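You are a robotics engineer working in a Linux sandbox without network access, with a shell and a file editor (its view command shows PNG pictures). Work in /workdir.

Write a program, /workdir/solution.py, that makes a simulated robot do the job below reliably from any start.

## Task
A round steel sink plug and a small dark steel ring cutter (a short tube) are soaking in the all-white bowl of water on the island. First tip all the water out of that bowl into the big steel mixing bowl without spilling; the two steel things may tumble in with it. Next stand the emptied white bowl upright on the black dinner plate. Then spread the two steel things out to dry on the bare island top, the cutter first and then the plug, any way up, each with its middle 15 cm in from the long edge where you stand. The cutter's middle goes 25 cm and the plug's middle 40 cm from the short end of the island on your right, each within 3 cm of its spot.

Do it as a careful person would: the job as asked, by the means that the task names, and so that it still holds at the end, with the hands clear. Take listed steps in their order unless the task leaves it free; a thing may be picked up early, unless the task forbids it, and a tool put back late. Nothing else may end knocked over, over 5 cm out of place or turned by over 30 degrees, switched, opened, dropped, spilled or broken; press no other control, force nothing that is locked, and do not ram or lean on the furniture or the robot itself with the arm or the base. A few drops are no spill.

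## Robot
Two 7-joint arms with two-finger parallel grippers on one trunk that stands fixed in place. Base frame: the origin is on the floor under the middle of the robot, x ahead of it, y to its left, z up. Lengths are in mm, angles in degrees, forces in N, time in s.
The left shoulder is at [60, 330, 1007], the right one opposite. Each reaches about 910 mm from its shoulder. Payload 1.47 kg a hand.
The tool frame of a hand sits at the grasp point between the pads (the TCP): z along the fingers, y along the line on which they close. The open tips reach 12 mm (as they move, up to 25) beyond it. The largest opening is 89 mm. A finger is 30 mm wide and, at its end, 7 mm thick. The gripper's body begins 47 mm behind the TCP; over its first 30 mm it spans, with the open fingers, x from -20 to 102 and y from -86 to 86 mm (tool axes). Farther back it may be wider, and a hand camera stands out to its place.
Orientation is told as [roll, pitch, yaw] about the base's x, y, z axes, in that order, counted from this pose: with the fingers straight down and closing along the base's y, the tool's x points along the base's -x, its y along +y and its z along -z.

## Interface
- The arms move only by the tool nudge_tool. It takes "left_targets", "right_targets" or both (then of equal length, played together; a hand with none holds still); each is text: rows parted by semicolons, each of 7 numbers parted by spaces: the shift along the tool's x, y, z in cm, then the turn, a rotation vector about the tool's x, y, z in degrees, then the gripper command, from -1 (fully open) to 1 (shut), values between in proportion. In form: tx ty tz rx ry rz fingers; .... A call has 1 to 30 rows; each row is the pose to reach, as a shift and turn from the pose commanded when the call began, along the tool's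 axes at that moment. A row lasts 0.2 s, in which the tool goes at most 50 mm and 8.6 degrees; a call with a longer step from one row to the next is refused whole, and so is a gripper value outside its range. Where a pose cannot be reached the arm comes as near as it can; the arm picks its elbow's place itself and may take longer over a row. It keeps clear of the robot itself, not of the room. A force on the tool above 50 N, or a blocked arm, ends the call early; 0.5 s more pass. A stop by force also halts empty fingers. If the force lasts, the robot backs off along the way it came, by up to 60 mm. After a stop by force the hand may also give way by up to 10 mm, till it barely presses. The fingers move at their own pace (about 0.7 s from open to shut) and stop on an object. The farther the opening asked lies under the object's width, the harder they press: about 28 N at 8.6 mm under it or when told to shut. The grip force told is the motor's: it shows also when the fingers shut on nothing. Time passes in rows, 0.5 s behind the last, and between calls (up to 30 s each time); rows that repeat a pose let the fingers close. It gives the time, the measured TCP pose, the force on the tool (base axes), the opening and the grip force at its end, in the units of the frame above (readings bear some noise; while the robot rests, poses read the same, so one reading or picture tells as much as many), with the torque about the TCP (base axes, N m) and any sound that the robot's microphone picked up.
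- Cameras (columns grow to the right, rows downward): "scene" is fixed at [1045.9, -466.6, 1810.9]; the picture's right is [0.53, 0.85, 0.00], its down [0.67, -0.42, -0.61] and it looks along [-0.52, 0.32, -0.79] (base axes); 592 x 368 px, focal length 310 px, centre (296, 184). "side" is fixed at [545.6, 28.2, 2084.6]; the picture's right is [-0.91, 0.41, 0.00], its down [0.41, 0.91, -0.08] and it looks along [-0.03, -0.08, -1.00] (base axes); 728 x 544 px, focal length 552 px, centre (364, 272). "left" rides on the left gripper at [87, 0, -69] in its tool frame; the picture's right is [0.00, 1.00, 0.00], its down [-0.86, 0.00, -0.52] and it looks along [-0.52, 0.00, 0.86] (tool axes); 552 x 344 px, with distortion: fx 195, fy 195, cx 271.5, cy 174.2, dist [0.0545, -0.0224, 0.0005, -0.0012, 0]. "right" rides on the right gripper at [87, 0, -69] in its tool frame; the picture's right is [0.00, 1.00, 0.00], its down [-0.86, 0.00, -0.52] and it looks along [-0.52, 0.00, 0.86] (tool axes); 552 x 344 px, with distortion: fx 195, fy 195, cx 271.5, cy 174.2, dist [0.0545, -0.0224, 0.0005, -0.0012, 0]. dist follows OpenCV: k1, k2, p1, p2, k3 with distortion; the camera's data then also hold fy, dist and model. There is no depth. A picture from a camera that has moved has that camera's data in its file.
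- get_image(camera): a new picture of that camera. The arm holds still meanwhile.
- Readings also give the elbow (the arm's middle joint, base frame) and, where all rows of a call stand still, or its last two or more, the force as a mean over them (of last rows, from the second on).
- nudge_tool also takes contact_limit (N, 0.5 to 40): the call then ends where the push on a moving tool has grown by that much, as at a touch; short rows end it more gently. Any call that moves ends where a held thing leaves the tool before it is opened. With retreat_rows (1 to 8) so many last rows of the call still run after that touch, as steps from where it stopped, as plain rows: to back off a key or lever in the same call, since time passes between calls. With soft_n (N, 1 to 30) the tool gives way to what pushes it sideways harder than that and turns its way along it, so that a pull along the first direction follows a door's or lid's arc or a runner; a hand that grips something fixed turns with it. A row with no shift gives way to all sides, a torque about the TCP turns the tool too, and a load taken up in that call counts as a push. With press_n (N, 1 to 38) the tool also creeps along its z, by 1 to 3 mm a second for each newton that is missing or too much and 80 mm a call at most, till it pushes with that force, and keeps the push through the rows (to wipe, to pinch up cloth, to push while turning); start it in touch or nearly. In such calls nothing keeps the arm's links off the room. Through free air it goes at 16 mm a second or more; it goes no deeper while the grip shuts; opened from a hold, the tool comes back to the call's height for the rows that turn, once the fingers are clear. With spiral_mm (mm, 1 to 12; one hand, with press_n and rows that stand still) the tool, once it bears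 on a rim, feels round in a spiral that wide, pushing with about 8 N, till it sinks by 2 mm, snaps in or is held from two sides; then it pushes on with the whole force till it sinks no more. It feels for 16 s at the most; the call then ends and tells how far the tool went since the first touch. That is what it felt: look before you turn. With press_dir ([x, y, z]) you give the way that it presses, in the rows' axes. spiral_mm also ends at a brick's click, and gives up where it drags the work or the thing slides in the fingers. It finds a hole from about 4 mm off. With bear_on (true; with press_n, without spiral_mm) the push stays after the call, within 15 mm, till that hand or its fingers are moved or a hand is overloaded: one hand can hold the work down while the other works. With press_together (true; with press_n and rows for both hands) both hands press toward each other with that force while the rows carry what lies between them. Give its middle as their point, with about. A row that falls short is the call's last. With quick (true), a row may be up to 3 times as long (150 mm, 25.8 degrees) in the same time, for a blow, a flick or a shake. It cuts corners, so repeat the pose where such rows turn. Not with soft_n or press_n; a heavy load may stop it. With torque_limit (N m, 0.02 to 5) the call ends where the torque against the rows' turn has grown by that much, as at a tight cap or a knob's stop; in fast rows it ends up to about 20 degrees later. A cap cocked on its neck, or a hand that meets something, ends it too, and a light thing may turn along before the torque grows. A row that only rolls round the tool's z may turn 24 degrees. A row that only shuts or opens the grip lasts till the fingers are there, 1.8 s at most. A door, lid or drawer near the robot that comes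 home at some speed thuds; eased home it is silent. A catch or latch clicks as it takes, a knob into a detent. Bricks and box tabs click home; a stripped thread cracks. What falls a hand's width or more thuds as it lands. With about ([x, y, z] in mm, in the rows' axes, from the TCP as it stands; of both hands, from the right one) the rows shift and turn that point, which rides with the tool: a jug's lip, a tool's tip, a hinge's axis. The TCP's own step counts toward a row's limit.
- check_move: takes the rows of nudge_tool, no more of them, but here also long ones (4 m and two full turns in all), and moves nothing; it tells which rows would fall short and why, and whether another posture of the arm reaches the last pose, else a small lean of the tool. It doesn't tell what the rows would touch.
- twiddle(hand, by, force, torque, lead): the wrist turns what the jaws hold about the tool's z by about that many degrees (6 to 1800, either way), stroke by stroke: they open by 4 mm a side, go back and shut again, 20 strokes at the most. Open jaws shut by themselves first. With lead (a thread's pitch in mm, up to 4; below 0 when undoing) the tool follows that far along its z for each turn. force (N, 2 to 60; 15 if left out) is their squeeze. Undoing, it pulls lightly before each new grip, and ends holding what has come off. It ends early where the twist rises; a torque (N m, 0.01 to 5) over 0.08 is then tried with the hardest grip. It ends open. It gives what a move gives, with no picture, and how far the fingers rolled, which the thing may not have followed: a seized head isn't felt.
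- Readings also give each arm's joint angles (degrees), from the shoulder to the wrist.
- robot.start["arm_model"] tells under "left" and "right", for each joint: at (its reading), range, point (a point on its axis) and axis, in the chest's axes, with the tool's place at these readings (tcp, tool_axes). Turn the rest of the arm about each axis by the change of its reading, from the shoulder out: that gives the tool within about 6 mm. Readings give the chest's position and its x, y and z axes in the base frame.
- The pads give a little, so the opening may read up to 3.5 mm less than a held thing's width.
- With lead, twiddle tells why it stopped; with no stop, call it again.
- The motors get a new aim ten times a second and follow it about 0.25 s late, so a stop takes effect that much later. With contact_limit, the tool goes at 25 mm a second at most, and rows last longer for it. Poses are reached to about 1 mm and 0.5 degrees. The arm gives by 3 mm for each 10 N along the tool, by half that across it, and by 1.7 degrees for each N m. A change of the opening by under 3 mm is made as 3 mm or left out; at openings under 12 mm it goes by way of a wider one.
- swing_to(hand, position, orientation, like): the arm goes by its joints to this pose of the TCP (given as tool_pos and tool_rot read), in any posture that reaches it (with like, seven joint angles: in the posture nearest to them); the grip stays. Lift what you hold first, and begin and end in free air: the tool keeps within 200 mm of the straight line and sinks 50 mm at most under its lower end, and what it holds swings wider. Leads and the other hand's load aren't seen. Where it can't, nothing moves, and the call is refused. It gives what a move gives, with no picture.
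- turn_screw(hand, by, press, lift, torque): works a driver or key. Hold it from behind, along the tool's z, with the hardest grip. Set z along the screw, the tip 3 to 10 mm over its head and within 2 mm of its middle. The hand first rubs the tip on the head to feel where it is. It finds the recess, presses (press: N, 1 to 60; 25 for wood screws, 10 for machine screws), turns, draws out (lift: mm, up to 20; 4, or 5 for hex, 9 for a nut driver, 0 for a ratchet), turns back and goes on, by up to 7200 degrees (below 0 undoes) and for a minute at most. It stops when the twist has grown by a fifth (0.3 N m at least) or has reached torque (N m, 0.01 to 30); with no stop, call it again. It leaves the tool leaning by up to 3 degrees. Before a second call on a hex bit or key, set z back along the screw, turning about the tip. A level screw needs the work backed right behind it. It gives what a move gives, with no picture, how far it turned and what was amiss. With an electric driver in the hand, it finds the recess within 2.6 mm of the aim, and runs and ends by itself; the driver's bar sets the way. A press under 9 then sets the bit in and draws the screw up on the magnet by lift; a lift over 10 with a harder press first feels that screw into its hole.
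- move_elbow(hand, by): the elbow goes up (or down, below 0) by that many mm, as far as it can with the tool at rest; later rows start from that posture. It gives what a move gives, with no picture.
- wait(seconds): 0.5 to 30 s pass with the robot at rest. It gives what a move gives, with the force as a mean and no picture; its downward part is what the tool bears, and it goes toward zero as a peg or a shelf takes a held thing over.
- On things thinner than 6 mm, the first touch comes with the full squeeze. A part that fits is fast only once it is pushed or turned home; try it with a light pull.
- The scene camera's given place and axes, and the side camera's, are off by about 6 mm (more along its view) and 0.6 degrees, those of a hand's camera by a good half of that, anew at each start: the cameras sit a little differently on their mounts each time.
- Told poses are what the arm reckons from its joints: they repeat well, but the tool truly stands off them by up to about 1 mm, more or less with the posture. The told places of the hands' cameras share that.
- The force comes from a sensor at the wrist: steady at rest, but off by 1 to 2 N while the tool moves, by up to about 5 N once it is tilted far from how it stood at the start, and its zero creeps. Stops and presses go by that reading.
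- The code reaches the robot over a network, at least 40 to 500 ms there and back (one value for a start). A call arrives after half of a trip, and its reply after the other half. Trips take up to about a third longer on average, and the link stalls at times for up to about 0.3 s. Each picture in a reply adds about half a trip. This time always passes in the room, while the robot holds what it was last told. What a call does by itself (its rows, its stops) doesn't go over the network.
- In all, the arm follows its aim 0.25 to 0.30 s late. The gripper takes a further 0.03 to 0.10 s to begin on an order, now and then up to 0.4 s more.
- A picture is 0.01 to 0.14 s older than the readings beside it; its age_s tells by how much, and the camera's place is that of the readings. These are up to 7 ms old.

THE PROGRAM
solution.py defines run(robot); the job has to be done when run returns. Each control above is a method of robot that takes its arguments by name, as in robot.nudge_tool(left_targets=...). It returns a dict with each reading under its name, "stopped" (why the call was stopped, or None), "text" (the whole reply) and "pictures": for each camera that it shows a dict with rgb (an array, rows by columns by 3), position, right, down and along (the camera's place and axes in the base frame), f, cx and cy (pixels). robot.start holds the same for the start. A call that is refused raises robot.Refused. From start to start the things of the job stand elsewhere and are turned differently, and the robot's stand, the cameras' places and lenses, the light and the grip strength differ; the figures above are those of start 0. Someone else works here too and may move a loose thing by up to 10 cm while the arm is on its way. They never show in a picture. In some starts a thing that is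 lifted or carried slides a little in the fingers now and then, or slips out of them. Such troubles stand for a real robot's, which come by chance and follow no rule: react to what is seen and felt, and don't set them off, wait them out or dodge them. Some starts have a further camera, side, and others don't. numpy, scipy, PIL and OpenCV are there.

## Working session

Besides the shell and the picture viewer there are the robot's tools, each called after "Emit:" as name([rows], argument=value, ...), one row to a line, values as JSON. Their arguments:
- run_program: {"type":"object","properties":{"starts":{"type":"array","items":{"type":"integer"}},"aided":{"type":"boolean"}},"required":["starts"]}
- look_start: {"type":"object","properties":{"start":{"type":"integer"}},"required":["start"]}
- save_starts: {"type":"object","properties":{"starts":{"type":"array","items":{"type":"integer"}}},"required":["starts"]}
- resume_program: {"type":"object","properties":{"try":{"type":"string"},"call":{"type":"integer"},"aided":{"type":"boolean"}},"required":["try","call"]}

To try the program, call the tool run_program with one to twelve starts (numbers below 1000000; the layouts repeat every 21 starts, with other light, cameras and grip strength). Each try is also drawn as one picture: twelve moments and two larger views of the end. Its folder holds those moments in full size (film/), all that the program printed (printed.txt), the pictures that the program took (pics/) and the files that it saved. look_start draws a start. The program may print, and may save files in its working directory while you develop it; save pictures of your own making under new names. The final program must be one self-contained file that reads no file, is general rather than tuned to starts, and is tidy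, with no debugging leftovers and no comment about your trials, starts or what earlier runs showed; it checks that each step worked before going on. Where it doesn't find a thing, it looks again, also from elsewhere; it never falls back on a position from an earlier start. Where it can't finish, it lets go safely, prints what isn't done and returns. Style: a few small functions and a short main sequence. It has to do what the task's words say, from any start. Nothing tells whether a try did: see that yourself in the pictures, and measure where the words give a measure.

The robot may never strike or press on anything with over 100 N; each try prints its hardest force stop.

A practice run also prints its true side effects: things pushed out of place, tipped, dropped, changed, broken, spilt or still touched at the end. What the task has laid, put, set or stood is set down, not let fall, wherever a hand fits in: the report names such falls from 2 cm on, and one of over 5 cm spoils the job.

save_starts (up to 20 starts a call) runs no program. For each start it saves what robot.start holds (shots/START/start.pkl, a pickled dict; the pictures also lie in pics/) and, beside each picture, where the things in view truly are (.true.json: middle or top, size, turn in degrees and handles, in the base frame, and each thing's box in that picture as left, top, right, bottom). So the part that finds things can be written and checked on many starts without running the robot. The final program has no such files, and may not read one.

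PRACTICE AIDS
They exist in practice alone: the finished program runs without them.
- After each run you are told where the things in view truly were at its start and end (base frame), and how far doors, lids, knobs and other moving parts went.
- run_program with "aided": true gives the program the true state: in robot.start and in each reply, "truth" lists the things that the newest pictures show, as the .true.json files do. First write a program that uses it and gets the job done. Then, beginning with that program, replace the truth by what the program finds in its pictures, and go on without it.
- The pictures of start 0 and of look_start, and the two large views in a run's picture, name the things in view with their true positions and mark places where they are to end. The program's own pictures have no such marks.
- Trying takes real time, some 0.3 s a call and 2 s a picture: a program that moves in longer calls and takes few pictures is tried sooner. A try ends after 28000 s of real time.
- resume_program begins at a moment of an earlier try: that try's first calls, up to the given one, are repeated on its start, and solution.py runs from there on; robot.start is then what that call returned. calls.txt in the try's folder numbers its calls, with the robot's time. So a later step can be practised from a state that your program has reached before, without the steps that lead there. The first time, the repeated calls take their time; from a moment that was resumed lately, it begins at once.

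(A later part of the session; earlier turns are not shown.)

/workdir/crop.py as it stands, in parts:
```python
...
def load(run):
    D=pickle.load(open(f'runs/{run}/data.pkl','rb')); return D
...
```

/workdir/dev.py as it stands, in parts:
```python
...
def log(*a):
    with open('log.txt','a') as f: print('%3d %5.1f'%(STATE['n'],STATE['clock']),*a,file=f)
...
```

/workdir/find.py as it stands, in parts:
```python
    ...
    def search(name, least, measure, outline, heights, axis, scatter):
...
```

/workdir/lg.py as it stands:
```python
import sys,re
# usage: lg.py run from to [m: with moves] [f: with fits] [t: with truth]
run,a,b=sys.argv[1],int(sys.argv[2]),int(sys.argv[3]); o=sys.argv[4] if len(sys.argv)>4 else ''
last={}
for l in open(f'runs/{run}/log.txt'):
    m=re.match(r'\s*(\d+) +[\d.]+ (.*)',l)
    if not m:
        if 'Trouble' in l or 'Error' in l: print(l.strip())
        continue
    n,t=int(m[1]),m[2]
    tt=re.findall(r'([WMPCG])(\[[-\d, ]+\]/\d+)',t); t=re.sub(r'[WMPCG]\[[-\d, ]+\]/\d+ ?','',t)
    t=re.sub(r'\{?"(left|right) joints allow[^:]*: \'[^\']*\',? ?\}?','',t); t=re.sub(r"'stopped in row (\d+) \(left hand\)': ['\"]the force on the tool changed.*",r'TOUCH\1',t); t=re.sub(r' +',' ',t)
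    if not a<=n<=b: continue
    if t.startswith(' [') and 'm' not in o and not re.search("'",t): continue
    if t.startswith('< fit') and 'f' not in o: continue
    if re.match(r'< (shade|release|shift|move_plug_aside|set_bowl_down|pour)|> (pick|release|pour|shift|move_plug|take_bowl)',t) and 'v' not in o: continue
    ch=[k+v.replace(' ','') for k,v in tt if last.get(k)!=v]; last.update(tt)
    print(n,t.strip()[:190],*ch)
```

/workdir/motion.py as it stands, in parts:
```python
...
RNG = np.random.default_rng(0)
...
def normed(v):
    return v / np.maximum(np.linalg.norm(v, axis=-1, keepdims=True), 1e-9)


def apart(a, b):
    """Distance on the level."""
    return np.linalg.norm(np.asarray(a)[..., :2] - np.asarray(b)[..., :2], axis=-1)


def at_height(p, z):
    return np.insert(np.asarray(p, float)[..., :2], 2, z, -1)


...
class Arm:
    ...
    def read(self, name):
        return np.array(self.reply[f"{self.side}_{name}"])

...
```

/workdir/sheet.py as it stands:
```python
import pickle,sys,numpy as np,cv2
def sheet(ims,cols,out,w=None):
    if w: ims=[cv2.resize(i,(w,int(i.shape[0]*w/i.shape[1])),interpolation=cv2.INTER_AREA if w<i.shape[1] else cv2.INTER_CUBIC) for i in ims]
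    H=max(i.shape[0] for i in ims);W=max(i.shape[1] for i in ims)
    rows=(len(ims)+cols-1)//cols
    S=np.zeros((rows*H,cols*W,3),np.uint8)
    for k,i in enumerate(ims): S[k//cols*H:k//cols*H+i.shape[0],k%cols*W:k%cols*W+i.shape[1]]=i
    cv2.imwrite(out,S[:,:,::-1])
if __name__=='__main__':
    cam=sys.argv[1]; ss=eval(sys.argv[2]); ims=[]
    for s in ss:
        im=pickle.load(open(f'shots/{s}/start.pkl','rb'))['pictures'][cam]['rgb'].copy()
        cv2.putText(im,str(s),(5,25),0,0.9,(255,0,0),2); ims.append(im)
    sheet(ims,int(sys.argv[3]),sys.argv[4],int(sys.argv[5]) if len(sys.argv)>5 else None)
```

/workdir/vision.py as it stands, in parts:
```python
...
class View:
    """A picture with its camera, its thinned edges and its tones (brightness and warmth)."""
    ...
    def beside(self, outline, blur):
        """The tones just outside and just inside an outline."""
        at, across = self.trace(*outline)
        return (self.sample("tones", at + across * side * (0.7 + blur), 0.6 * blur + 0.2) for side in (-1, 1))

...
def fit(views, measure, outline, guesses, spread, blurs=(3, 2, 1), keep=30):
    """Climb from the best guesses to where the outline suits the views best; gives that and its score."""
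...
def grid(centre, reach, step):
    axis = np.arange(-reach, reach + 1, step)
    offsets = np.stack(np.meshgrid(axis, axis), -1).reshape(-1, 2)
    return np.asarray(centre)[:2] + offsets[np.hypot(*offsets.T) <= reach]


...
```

View /workdir/runs/029_start1003/film.png

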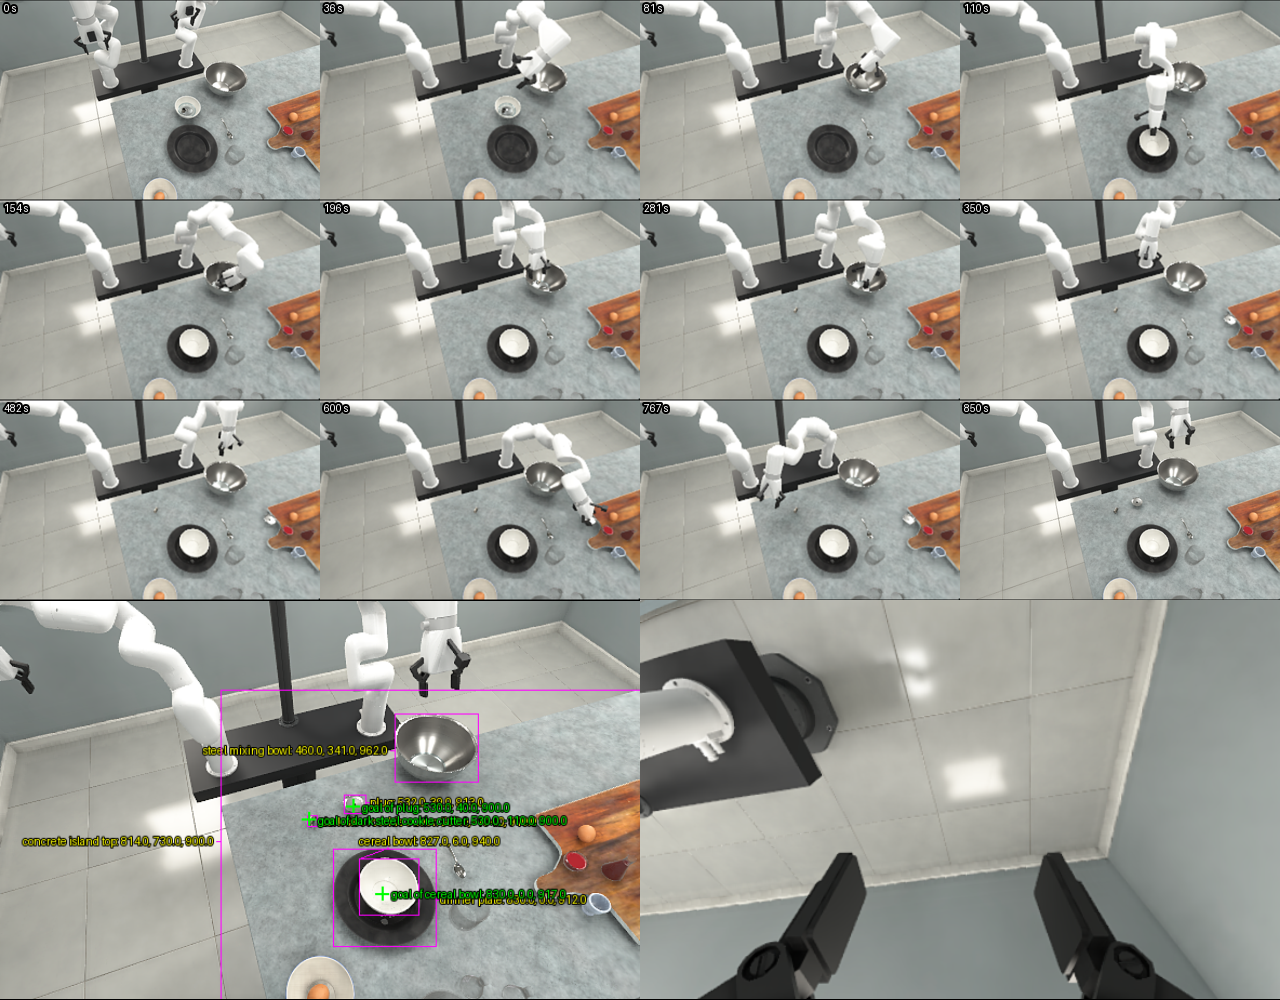

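```bash
cd /workdir && python3 lg.py 029_start1003 0 300 f | grep -B5 "spot_steel {.*cutter" | grep -E "fit|spot" | awk '/spot_steel/{print buf, $0; buf=""; next} {buf=buf" "$NF}' | cut -c1-200; python3 lg.py 029_start1003 0 96 m | grep " F " | cut -c1-130 | sed -n '1,60p'
```

```text
 0.58) 0.75) 0.56) 0.84) 0.21) 11 < spot_steel {plug:[832.17 498.9 928.82 -0.24 -0.2 -0.95] cutter:[896.99 526.04 910. 0.21 -0.98 0. ]}
 0.60) 0.77) 0.53) 0.86) 0.22) 31 < spot_steel {plug:[831.58 498.77 927.65 -0.18 -0.2 -0.96] cutter:[894.99 530.04 922.1 -0.16 -0.08 0.98]}
 0.61) 0.77) 0.62) 0.89) 0.24) 51 < spot_steel {plug:[832.17 498.97 928.26 -0.25 -0.22 -0.94] cutter:[896.69 527.89 919.49 -0.23 0.06 0.97]}
 0.60) 0.76) 0.55) 0.84) 0.21) 62 < spot_steel {plug:[832.03 498.68 928.55 -0.23 -0.15 -0.96] cutter:[895.74 529.38 918.99 -0.16 -0.1 0.98]}
 0.55) 0.77) 0.58) 0.82) 0.21) 73 < spot_steel {plug:[832.15 498.51 929.13 -0.26 -0.13 -0.96] cutter:[806.24 544.78 910. -1. -0. 0. ]}
 0.47) 0.47) 0.82) 0.83) 0.20) 128 < spot_steel {cutter:[ 534.81 -107.86 910. -0.73 0.68 0. ]}
 0.44) 0.50) 0.40) 0.57) 0.18) 150 < spot_steel {cutter:[751.05 25.84 916.3 -0.01 0.14 0.99]} W[1000,-240,934]/0
 0.39) 0.42) 0.84) 0.85) 0.23) 161 < spot_steel {cutter:[ 538.01 -105.5 910. -0.73 0.68 0. ]} W[827,6,940]/0
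 0.44) 0.54) 0.44) 0.49) 0.24) 172 < spot_steel {cutter:[837.34 228. 910. -0.26 -0.97 0. ]}
 0.33) 0.33) 0.71) 0.72) 0.18) 221 < spot_steel {cutter:[ 532.22 -103.6 910. 0.73 -0.69 0. ]}
 0.52) 0.73) 0.53) 0.77) 0.20) 244 < spot_steel {plug:[828.19 492.52 930.52 -0.14 -0.03 -0.99] cutter:[813.48 547.36 910. 0.95 0.3 0. ]}
 0.55) 0.68) 0.85) 0.85) 0.24) 271 < spot_steel {plug:[529.05 36.03 928.46 0.04 -0.08 -1. ] cutter:[ 536.76 -108.97 910. 0.74 -0.67 0. ]} M[460,341,962]/0
2 [ 674 409 1080] F [1.2, -0.7, -1.9] gap 88.4 q [108, -43, -87, 93, -57, 69, 36]
4 [ 782 489 1079] F [1.0, -0.8, -1.7] gap 88.4 q [138, -55, -106, 51, -62, 77, 20]
6 [ 790 492 1066] F [0.9, -0.8, -1.8] gap 88.4 q [139, -57, -106, 50, -63, 76, 20]
8 [ 799 537 1065] F [1.0, -0.7, -1.7] gap 88.4 q [146, -61, -109, 32, -64, 80, 10]
10 [ 817 454 1066] F [1.1, -0.8, -2.2] gap 88.4 q [155, -61, -111, 31, -66, 81, 17]
14 [ 818 454 1070] F [0.6, -0.4, -2.1] gap 88.4 q [159, -62, -112, 25, -66, 83, 14]
16 [ 823 500 1070] F [1.1, -1.1, -2.3] gap 82.5 q [141, -59, -107, 47, -66, 68, 30]
17 [823 501 969] F [1.2, -1.1, -2.2] gap 82.5 q [133, -63, -110, 63, -71, 56, 38]
18 [824 499 952] F [1.1, -1.0, -1.4] gap 82.5 q [133, -64, -111, 64, -72, 55, 39] TOUCH10
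19 [824 499 954] F [1.3, -0.9, -2.3] gap 82.5 q [133, -64, -110, 64, -72, 55, 39]
20 [823 500 970] F [1.4, -1.0, -2.4] gap 82.5 q [133, -63, -110, 63, -71, 56, 38]
22 [ 755 486 1080] F [1.6, -0.7, -2.2] gap 88.4 q [119, -50, -99, 76, -63, 63, 39]
24 [ 785 492 1079] F [1.1, -0.6, -1.9] gap 88.4 q [139, -56, -105, 49, -63, 78, 20]
26 [ 792 492 1066] F [1.1, -0.9, -2.1] gap 88.4 q [140, -57, -106, 49, -64, 77, 20]
28 [ 801 538 1065] F [1.4, -0.4, -1.8] gap 88.4 q [153, -64, -110, 22, -64, 82, 7]
30 [ 821 455 1064] F [0.8, -0.7, -1.6] gap 88.4 q [160, -63, -112, 22, -66, 82, 13]
34 [ 819 454 1070] F [1.0, -0.8, -1.8] gap 88.4 q [160, -62, -114, 23, -64, 82, 14] 'the left forearm leant on something, up to 5 
36 [ 826 507 1070] F [1.7, -1.9, -2.7] gap 82.5 q [132, -66, -96, 49, -58, 62, 3]
37 [827 508 968] F [1.4, -1.7, -2.4] gap 82.5 q [126, -72, -100, 63, -62, 50, 7]
38 [827 504 956] F [1.5, -1.9, -1.7] gap 82.5 q [126, -73, -101, 65, -63, 49, 8] TOUCH8
39 [826 505 957] F [1.6, -2.0, -2.4] gap 82.5 q [125, -73, -100, 65, -63, 49, 8]
40 [827 508 970] F [1.6, -1.7, -2.4] gap 82.5 q [126, -72, -100, 63, -62, 50, 7]
42 [ 739 534 1080] F [1.7, -1.3, -2.5] gap 88.4 q [107, -62, -89, 79, -56, 57, 8]
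44 [ 791 493 1080] F [1.2, -1.2, -1.4] gap 88.4 q [143, -57, -108, 43, -62, 79, 18]
46 [ 797 495 1065] F [1.1, -0.9, -1.8] gap 88.4 q [143, -58, -108, 44, -63, 78, 18]
48 [ 804 528 1064] F [0.9, -0.9, -1.8] gap 88.4 q [154, -64, -112, 22, -63, 82, 7] {'left hand out of reach, approached as far as 
50 [ 817 485 1065] F [0.9, -0.9, -1.9] gap 88.4 q [159, -63, -118, 21, -59, 81, 10] {'left hand out of reach, approached as far as
53 [ 809 484 1080] F [0.9, -0.2, -1.2] gap 88.4 q [155, -60, -118, 27, -58, 81, 12]
55 [ 782 486 1080] F [1.0, -0.9, -1.9] gap 88.4 q [138, -53, -109, 52, -58, 75, 20]
57 [ 789 488 1066] F [1.1, -0.8, -1.5] gap 88.4 q [139, -55, -110, 52, -59, 74, 20]
59 [ 799 533 1065] F [1.2, -1.2, -1.8] gap 88.4 q [147, -60, -113, 32, -60, 79, 10]
61 [ 817 451 1066] F [1.0, -0.7, -1.5] gap 88.4 q [155, -60, -114, 31, -62, 80, 16]
64 [ 811 450 1078] F [0.8, -0.4, -1.7] gap 88.4 q [153, -58, -113, 34, -61, 80, 17]
66 [ 781 487 1080] F [1.3, -1.0, -1.9] gap 88.4 q [139, -54, -109, 51, -59, 77, 19]
68 [ 790 487 1066] F [1.4, -0.9, -1.8] gap 88.4 q [140, -55, -110, 50, -60, 76, 19]
70 [ 799 534 1064] F [1.0, -0.8, -1.7] gap 88.4 q [146, -60, -112, 34, -60, 79, 10]
72 [ 817 452 1066] F [1.0, -0.9, -1.5] gap 88.4 q [154, -60, -113, 33, -62, 80, 17]
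76 [ 817 452 1069] F [0.9, -0.7, -1.9] gap 88.4 q [155, -60, -113, 30, -62, 80, 16]
78 [ 830 494 1070] F [1.1, -0.1, -2.5] gap 82.5 q [151, -54, -124, 49, -78, 69, 54]
79 [831 493 975] F [1.4, 0.0, -2.7] gap 82.5 q [146, -56, -126, 62, -83, 61, 65]
80 [830 496 940] F [1.2, 0.2, -2.7] gap 82.5 q [146, -57, -129, 65, -84, 58, 68]
81 [830 496 941] F [1.3, 0.2, -2.6] gap 67.7 q [146, -57, -129, 65, -84, 58, 68] G[832,500,914]/180
82 [830 494 971] F [1.5, -0.1, -2.4] gap 21.8 q [146, -56, -127, 63, -82, 60, 65] 'stopped in row 6 (left hand)': 'the held thing 
84 [574 106 969] F [1.6, -1.1, -2.4] gap 0.0 q [116, -34, -87, 127, -71, 34, 52] M[465,342,962]/0
86 [ 498 135 1080] F [1.3, -1.9, -2.0] gap 88.8 q [92, -46, -52, 132, -60, 54, 44]
88 [ 541 121 1079] F [1.1, -1.2, -1.3] gap 88.8 q [109, -38, -67, 115, -48, 62, 32]
90 [ 546 119 1066] F [1.1, -1.4, -1.3] gap 88.8 q [110, -37, -69, 116, -48, 60, 33]
92 [ 581 150 1065] F [1.0, -1.4, -1.3] gap 88.8 q [113, -39, -75, 111, -50, 60, 28]
94 [ 547 73 1067] F [1.1, -1.2, -1.2] gap 88.8 q [119, -33, -75, 112, -46, 58, 35]
```

```bash
cd /workdir && cat > slips.py <<'E'
import glob,re,sys,numpy as np
for f in sorted(glob.glob('runs/0[12345]*/log.txt')):
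    L=open(f).read().split('\n'); name=None
    for i,l in enumerate(L):
        m=re.search(r'> shift \(\. (\w+)',l)
        if m: name=m[1]
        if '> take_bowl' in l or '> hook_rim' in l: name='bowl'
        if 'left the tool' in l:
            p=[int(x) for x in re.search(r'\[ *(-?\d+) +(-?\d+) +(-?\d+)\]',l).groups()]
            k={'cutter':'C','plug':'G'}.get(name,'W'); q=None
            for l2 in L[i+1:]:
                if re.search(r'> (shift|pick)|END',l2): q=re.search(k+r'(\[[^\]]*\]/\d+)',l2); break
            q=q[1] if q else ''
            d=np.hypot(*(np.array(eval(q.split('/')[0]))[:2]-p[:2])) if q else -1
            print(f[5:-8],l.split()[0],name,p,q,'%.0f'%d,re.search(r'M\[[^\]]*\]',l)[0])
E
python3 slips.py; ls runs/0[12345]*/log.txt | wc -l
```

```text
012_start12 300 cutter [304, -182, 1100] [356, -286, 910]/90 116 M[343, 277, 962]
012_start7 130 cutter [436, 25, 1099] [565, 46, 1089]/0 131 M[449, 412, 962]
012_start8 246 cutter [505, -80, 1098] [471, -162, 910]/90 89 M[535, 476, 962]
015_start11 23 None [403, 679, 1079] [560, -30, 934]/0 726 M[417, 671, 963]
021_start17 126 cutter [472, 39, 968] [462, 86, 910]/90 48 M[473, 388, 962]
021_start17 187 plug [470, 361, 972] [562, -33, 1079]/1 405 M[473, 388, 962]
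021_start22 127 cutter [532, -159, 968] [514, -139, 910]/90 27 M[544, 314, 962]
021_start53 41 None [539, 409, 1042] [780, -97, 940]/0 560 M[517, 554, 969]
021_start53 249 plug [490, 60, 968] [488, 95, 913]/0 35 M[507, 571, 962]
022_start11 197 plug [494, 79, 969] [497, 142, 913]/0 63 M[525, 532, 962]
022_start24 136 cutter [483, 30, 968] [475, 63, 910]/90 34 M[473, 315, 962]
022_start26 145 plug [115, 656, 1084] [105, 658, 917]/180 10 M[133, 658, 962]
024_start30 137 cutter [499, 150, 968] [387, 319, 910]/90 203 M[514, 475, 962]
024_start33 136 cutter [338, 24, 968] [335, 64, 910]/90 40 M[342, 276, 962]
025_start46 102 cutter [471, 158, 996] [447, 182, 915]/180 34 M[464, 406, 962]
025_start46 146 cutter [488, -113, 967] [476, -108, 910]/90 13 M[464, 406, 962]
025_start46 168 cutter [481, -107, 966] [521, -100, 910]/90 41 M[464, 406, 962]
025_start46 190 cutter [481, -108, 968] [519, -161, 910]/90 65 M[464, 406, 962]
028_start1000 134 cutter [488, 98, 972] [478, 115, 910]/90 20 M[482, 345, 962]
028_start1000 163 cutter [482, -2, 968] [463, 51, 910]/90 56 M[482, 345, 962]
028_start1003 186 plug [530, 37, 969] [529, 47, 913]/0 10 M[513, 366, 962]
028_start1007 102 cutter [479, -156, 948] [471, 218, 945]/90 374 M[474, 461, 962]
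029_start1003 82 plug [830, 494, 971] [828, 496, 913]/180 3 M[514, 365, 962]
77
```

```bash
cd /workdir && python3 - <<'E'
import glob,re,numpy as np
for f in sorted(glob.glob('runs/02[4-8]*/log.txt')):
    L=open(f).read().split('\n'); q=None; out=[]
    for l in L:
        m=re.search(r' q (\[[^\]]*\])',l)
        if m: q=eval(m[1])
        if '< spot_steel' in l: out.append(q[2])
    print(f[5:-8],out)
E
python3 sheet.py side "range(21)" 6 v/a.png 320 2>&1 | tail -1; ls shots | tr '\n' ' '
```

```text
024_start30 [-8, -4, 11, -5, 4, -4, 7, -5, 8, -1, -1, 30, 35, 32, 22, 23, 2, 30, 21, 21, 17, 11, 9, -20, 1, 6]
024_start33 [3, 1, 12, 7, -16, -6, -6]
024_start37 [-4, 24, 1, 14, 18]
024_start38 [2, -15, -6, -28, -2, -1]
024_start39 [1, 5, 8, -11, 8, 14]
024_start40 [16, 3, 5, -12, 17, 20]
024_start41 [-3, -6, 3, -24, 2, 7]
024_start42 [2, 12, -9, -20, -18]
024_start43 [4, 4, 8, -11, 11, 15]
024_start44 [-7, 0, 29, 5, 14, 19]
025_start46 [7, 12, 11, -6, -3, -5, -3, -23, -15, -11]
025_start47 [-25, -8, -35, -16, -16]
025_start48 [1, -4, -27, -33, -33]
025_start54 [3, 6, -17, -16, -16]
025_start74 [-8, -4, 20, -18, 7, 11]
026_start49 [1, 12, -12, -12, -8]
028_start1000 [2, -14, 0, 7, 6, -17, -20, -20]
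028_start1003 [-3, -19, -34, -41, -20, -24, -30, -30]
028_start1007 [-6, -16, -16, -38, -40, -41]
0 1 10 11 12 13 14 15 16 17 18 19 2 20 21 22 23 24 25 26 27 28 29 3 30 31 32 33 34 35 36 37 38 39 4 5 6 7 8 9 
```

View /workdir/v/a.png

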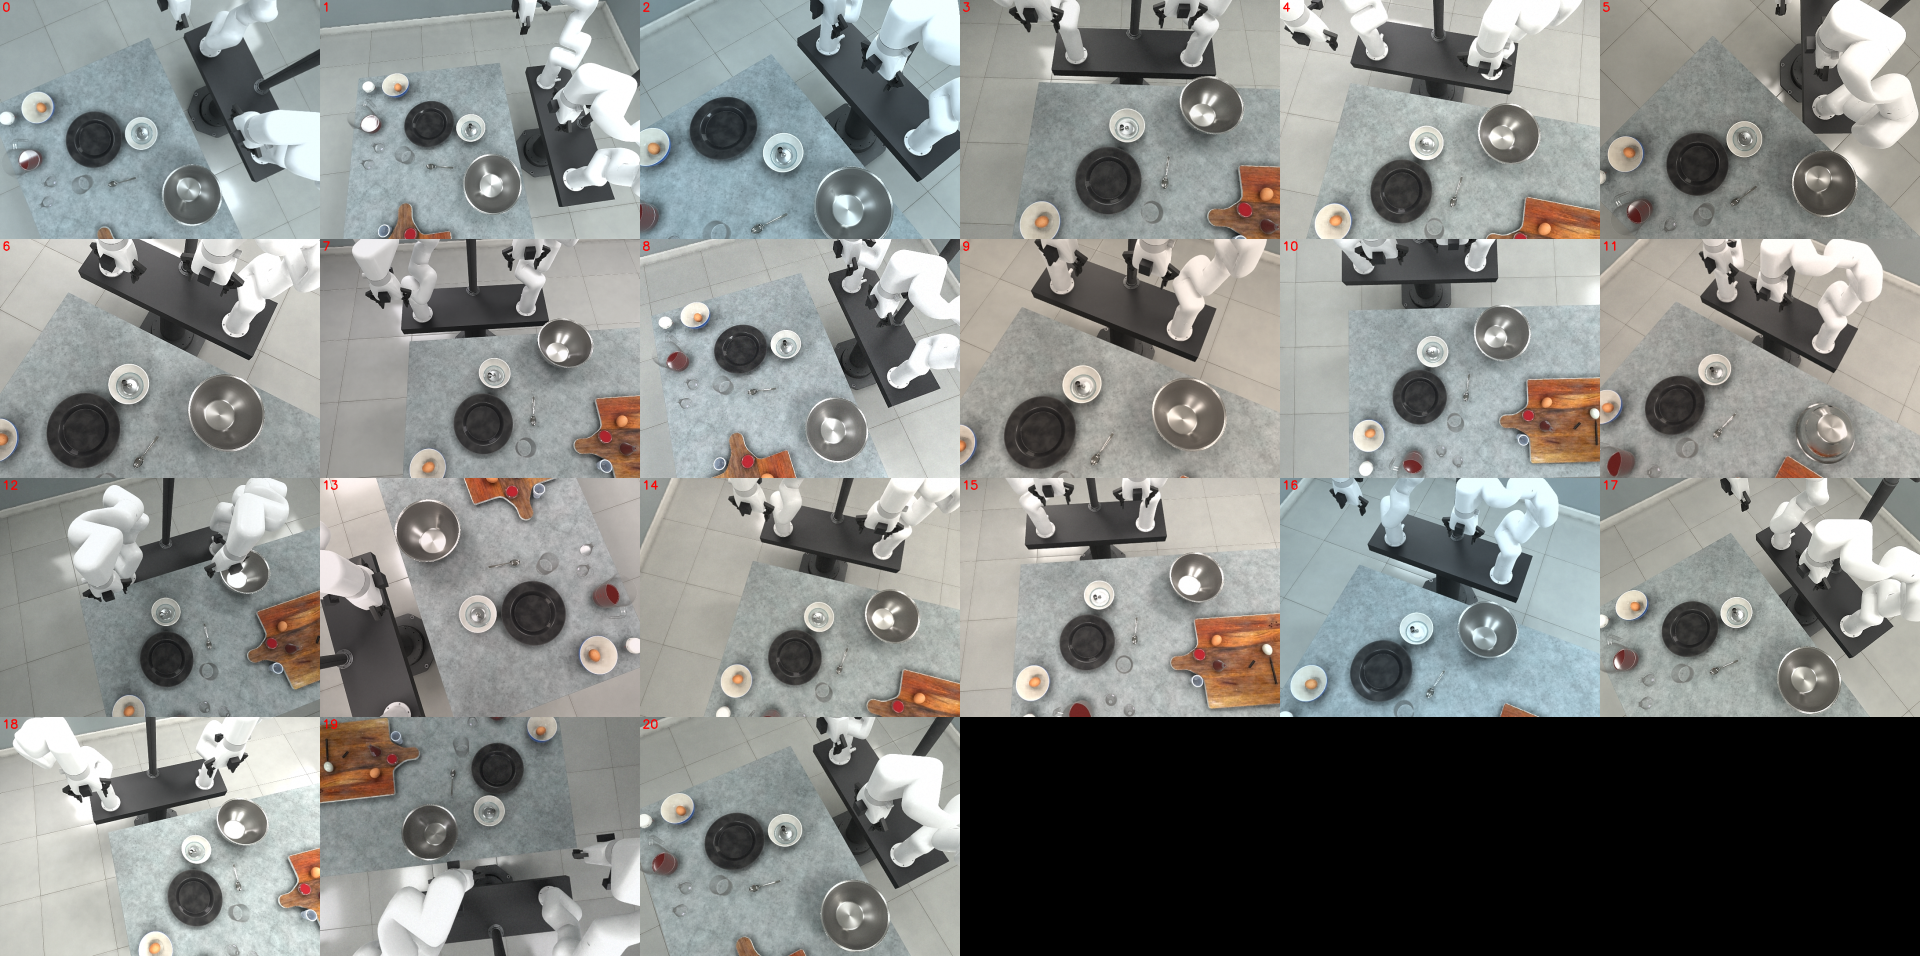

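```bash
cd /workdir && cat > t33.py <<'E'
import glob,pickle,re,sys,numpy as np
exec(open('motion.py').read()+open('vision.py').read()+open('find.py').read())
np.set_printoptions(suppress=True,precision=2,linewidth=200)
from multiprocessing import Pool
def W(lim):
    def m(v,o,bl):
        x,y=v.beside(o,bl); s=np.nan_to_num(x-y); return (np.tanh(s@(1.4,-10))*(np.abs(s[...,1])<lim)).mean(-1)
    return m
def jobs(d):
    L=open(d+'/log.txt').read().split('\n'); out=[]
    for l in L:
        if '< spot_steel' in l: out.append((d,int(l.split()[0]),l))
    return out
def one(j):
    d,n,l=j; D=[x for x in pickle.load(open(d+'/data.pkl','rb')) if x['cam']=='left']
    T={k:np.array(eval(v),float) for k,v in re.findall(r'([WMPCG])(\[[^\]]*\])',l)}
    vs=[View(x['pic']) for x in D if x['n']<=n][-3:]
    v=vs[0]; c=v.eye+v.axes[:,2]*(910-v.eye[2])/v.axes[2,2]
    if apart(c,T['M'])<110: return None
    xy=c[:2]+grid((0,0),80,1)*1.6
    r=[d[5:],n]
    for sc,h,sp in (((1,1,0),(10,10),0),((1,1,1),(10,30),3)):
      gs=np.hstack([at_height(xy,900+RNG.uniform(*h,len(xy))),normed(RNG.normal(size=(len(xy),3))*sc)])
      for m in (W(9),W(0.45),W(0.3)):
        g,s=fit(vs,m,cutter_outline,gs,np.array([2.5,2.5,sp,.15,.15,.15*sc[2]]),(4,3,2,1))
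        r+=['%.2f%s'%(s,'T' if apart(g,T['C'])<12 else 'f')]
    return r+[g[:3].round().astype(int).tolist()]
J=sum([jobs(p[:-9]) for p in sorted(glob.glob('runs/02[4589]_*/data.pkl')) if '029' not in p],[])
R=[r for r in Pool(4).map(one,J) if r]
for r in sorted(R,key=lambda r:r[2]): print(*r)
E
ls runs/029_start1003; time python3 t33.py > t33.txt; awk '{print $3,$4,$5,"|",$6,$7,$8}' t33.txt | paste - - -
```

```text
calls.txt
film
film.png
log.txt
pics
printed.txt
solution.py
0.17f 0.16f 0.16f | 0.25f 0.25f 0.25f	0.17f 0.17f 0.17f | 0.25f 0.24f 0.24f	0.17f 0.17f 0.17f | 0.82f 0.79f 0.80f
0.19f 0.19f 0.19f | 0.38f 0.47f 0.40f	0.19f 0.19f 0.19f | 0.42f 0.42f 0.42f	0.19f 0.19f 0.19f | 0.27f 0.28f 0.29f
0.20f 0.20f 0.20f | 0.45f 0.40f 0.47f	0.21f 0.21f 0.21f | 0.29f 0.31f 0.28f	0.21f 0.21f 0.21f | 0.48f 0.48f 0.48f
0.21f 0.21f 0.21f | 0.32f 0.30f 0.33f	0.21f 0.21f 0.21f | 0.35f 0.38f 0.38f	0.21f 0.21f 0.21f | 0.26f 0.30f 0.26f
0.23f 0.23f 0.23f | 0.67f 0.80T 0.80T	0.24f 0.24f 0.24f | 0.31f 0.31f 0.31f	0.24f 0.24f 0.24f | 0.29f 0.27f 0.27f
0.25f 0.25f 0.25f | 0.31f 0.31f 0.31f	0.25f 0.25f 0.25f | 0.41f 0.43f 0.39f	0.25f 0.25f 0.25f | 0.31f 0.31f 0.31f
0.26f 0.26f 0.26f | 0.31f 0.31f 0.31f	0.26f 0.26f 0.26f | 0.29f 0.30f 0.29f	0.26f 0.26f 0.26f | 0.30f 0.30f 0.31f
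0.27f 0.27f 0.27f | 0.30f 0.30f 0.30f	0.27f 0.27f 0.27f | 0.50f 0.49f 0.49f	0.27f 0.27f 0.27f | 0.34f 0.35f 0.34f
0.27f 0.27f 0.27f | 0.31f 0.31f 0.31f	0.28f 0.28f 0.28f | 0.30f 0.30f 0.31f	0.29f 0.29f 0.29f | 0.34f 0.32f 0.33f
0.33f 0.34f 0.34f | 0.56f 0.57f 0.53f	0.35f 0.35f 0.35f | 0.47f 0.47f 0.47f	0.37T 0.37T 0.37T | 0.69T 0.69T 0.70T
0.38f 0.38f 0.38f | 0.53f 0.52f 0.52f	0.40T 0.40T 0.40T | 0.63T 0.63T 0.63T	0.49f 0.49f 0.49f | 0.51f 0.52f 0.52f
0.53f 0.53f 0.53f | 0.56f 0.56f 0.56f	0.75T 0.75T 0.75T | 0.81T 0.81T 0.81T	0.77T 0.77T 0.77T | 0.84T 0.84T 0.84T
0.78T 0.78T 0.78T | 0.78T 0.78T 0.78T	0.78T 0.78T 0.78T | 0.82T 0.82T 0.82T	0.78T 0.78T 0.78T | 0.85T 0.85T 0.85T
0.79T 0.79T 0.79T | 0.84T 0.84T 0.84T	0.80T 0.80T 0.80T | 0.84T 0.84T 0.84T	0.80T 0.80T 0.80T | 0.84T 0.84T 0.84T
0.80f 0.80f 0.80f | 0.80f 0.80f 0.80f	0.80f 0.80f 0.80f | 0.81f 0.81f 0.81f	0.80f 0.80f 0.80f | 0.81f 0.81f 0.81f
0.80f 0.80f 0.80f | 0.80f 0.80f 0.80f	0.81T 0.81T 0.81T | 0.85T 0.85T 0.85T	0.81f 0.81f 0.81f | 0.81f 0.81f 0.81f
0.81f 0.81f 0.81f | 0.82f 0.82f 0.82f	0.82T 0.82T 0.82T | 0.84T 0.84T 0.84T	0.82T 0.82T 0.82T | 0.83T 0.83T 0.83T
0.83T 0.83T 0.83T | 0.83T 0.83T 0.83T	0.83T 0.83T 0.83T | 0.84T 0.84T 0.84T	0.83T 0.83T 0.83T | 0.84T 0.83T 0.84T
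0.83T 0.83T 0.83T | 0.83T 0.83T 0.83T	0.83T 0.83T 0.83T | 0.84T 0.84T 0.84T	0.83T 0.83T 0.83T | 0.83T 0.84T 0.84T
0.83f 0.83f 0.83f | 0.84f 0.84f 0.84f	0.84T 0.84T 0.84T | 0.84T 0.83T 0.83T	0.84T 0.84T 0.84T | 0.85T 0.85T 0.85T
0.84T 0.83T 0.83T | 0.84T 0.84T 0.84T	0.84T 0.84T 0.84T | 0.84T 0.84T 0.84T	0.85T 0.85T 0.85T | 0.84T 0.85T 0.85T
0.85T 0.85T 0.85T | 0.86T 0.86T 0.86T	0.85T 0.85T 0.85T | 0.85T 0.85T 0.85T	0.85T 0.85T 0.85T | 0.85T 0.85T 0.85T
0.85T 0.85T 0.85T | 0.85T 0.86T 0.86T	0.86f 0.86f 0.86f | 0.87f 0.87f 0.87f	0.87T 0.87T 0.87T | 0.88T 0.88T 0.88T
0.87T 0.87T 0.87T | 0.88T 0.88T 0.88T	0.87T 0.87T 0.87T | 0.88T 0.88T 0.88T	0.87f 0.87f 0.87f | 0.87f 0.87f 0.87f
0.88T 0.88T 0.88T | 0.89T 0.89T 0.89T	0.89T 0.89T 0.89T | 0.89T 0.89T 0.89T	0.89T 0.89T 0.89T | 0.89T 0.89T 0.89T
0.89T 0.89T 0.89T | 0.89T 0.89T 0.89T		
real	3m10.489s
user	5m56.873s
sys	0m12.870s
```

```bash
cd /workdir && cat > t34.py <<'E'
import glob,json,pickle,re,sys,numpy as np
exec(open('motion.py').read()+open('vision.py').read()+open('find.py').read())
np.set_printoptions(suppress=True,precision=2,linewidth=200)
from multiprocessing import Pool
def W(lim):
    def m(v,o,bl):
        x,y=v.beside(o,bl); s=np.nan_to_num(x-y); return (np.tanh(s@(1.4,-10))*(np.abs(s[...,1])<lim)).mean(-1)
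    return m
def load(f):
    p={k:np.array(v) if isinstance(v,list) else v for k,v in json.load(open(f[:-4]+'.json')).items()}; p['rgb']=cv2.imread(f)[...,::-1].copy(); return p
def one(fs):
    vs=[View(load(f)) for f in fs]
    v=vs[0]; c=v.eye+v.axes[:,2]*(910-v.eye[2])/v.axes[2,2]
    xy=c[:2]+grid((0,0),80,1)*1.6
    r=[fs[0][-12:-9],c[:2].round().astype(int).tolist()]
    for sc,h,sp in (((1,1,0),(10,10),0),((1,1,1),(10,30),3)):
      gs=np.hstack([at_height(xy,900+RNG.uniform(*h,len(xy))),normed(RNG.normal(size=(len(xy),3))*sc)])
      for m in (W(9),W(0.3)):
        g,s=fit(vs,m,cutter_outline,gs,np.array([2.5,2.5,sp,.15,.15,.15*sc[2]]),(4,3,2,1))
        r+=['%.2f%s'%(s,g[:3].round().astype(int).tolist())]
    return r
F=[f for f in sorted(glob.glob('runs/027_start1003/pics/*_left.png')) if 219<=int(f[-12:-9])<=445 and f[-12:-9]!='334']
for r in Pool(4).map(one,[F[i:i+3] for i in range(0,len(F),3)]): print(*r)
E
python3 t34.py
```

```text
219 [504, 123] 0.19[421, 62, 910] 0.19[422, 62, 910] 0.38[370, 109, 908] 0.37[370, 109, 908]
231 [505, 123] 0.30[369, 104, 910] 0.30[369, 104, 910] 0.39[372, 111, 910] 0.38[374, 112, 913]
243 [519, 196] 0.29[494, 292, 910] 0.29[493, 292, 910] 0.37[493, 291, 913] 0.37[493, 290, 915]
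254 [507, -43] 0.82[536, -107, 910] 0.82[536, -107, 910] 0.83[536, -108, 911] 0.83[536, -107, 911]
266 [337, 127] 0.21[282, 57, 910] 0.21[282, 57, 910] 0.34[251, 155, 895] 0.33[250, 155, 896]
277 [673, 122] 0.37[759, 26, 910] 0.37[760, 26, 910] 0.52[755, 41, 956] 0.51[748, 25, 952]
289 [340, -39] 0.23[275, -46, 910] 0.23[275, -45, 910] 0.29[369, 79, 925] 0.30[286, -53, 925]
301 [676, -45] 0.50[754, 40, 910] 0.50[755, 40, 910] 0.68[747, 20, 942] 0.67[747, 21, 940]
313 [333, 288] 0.30[372, 199, 910] 0.31[372, 199, 910] 0.40[374, 196, 917] 0.41[370, 195, 901]
324 [673, 285] 0.31[740, 251, 910] 0.31[740, 251, 910] 0.40[732, 247, 900] 0.41[732, 244, 893]
341 [491, 362] 0.26[574, 401, 910] 0.26[574, 401, 910] 0.30[577, 394, 913] 0.29[574, 397, 915]
352 [510, -209] 0.65[534, -105, 910] 0.65[534, -105, 910] 0.67[535, -109, 919] 0.67[535, -110, 921]
364 [343, -207] 0.23[272, -172, 910] 0.23[272, -172, 910] 0.31[396, -80, 914] 0.32[393, -86, 910]
375 [177, -36] 0.19[238, 39, 910] 0.19[238, 39, 910] 0.28[241, 39, 902] 0.28[241, 39, 902]
387 [334, 445] 0.26[274, 441, 910] 0.26[274, 441, 910] 0.40[273, 454, 909] 0.40[275, 455, 913]
398 [673, 450] 0.23[605, 519, 910] 0.23[606, 519, 910] 0.66[779, 543, 928] 0.29[616, 512, 918]
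419 [813, 497] 0.56[897, 526, 910] 0.51[801, 583, 910] 0.84[895, 529, 917] 0.68[804, 573, 922]
440 [813, 499] 0.61[897, 523, 910] 0.50[801, 579, 910] 0.86[896, 528, 922] 0.67[865, 591, 928]
```

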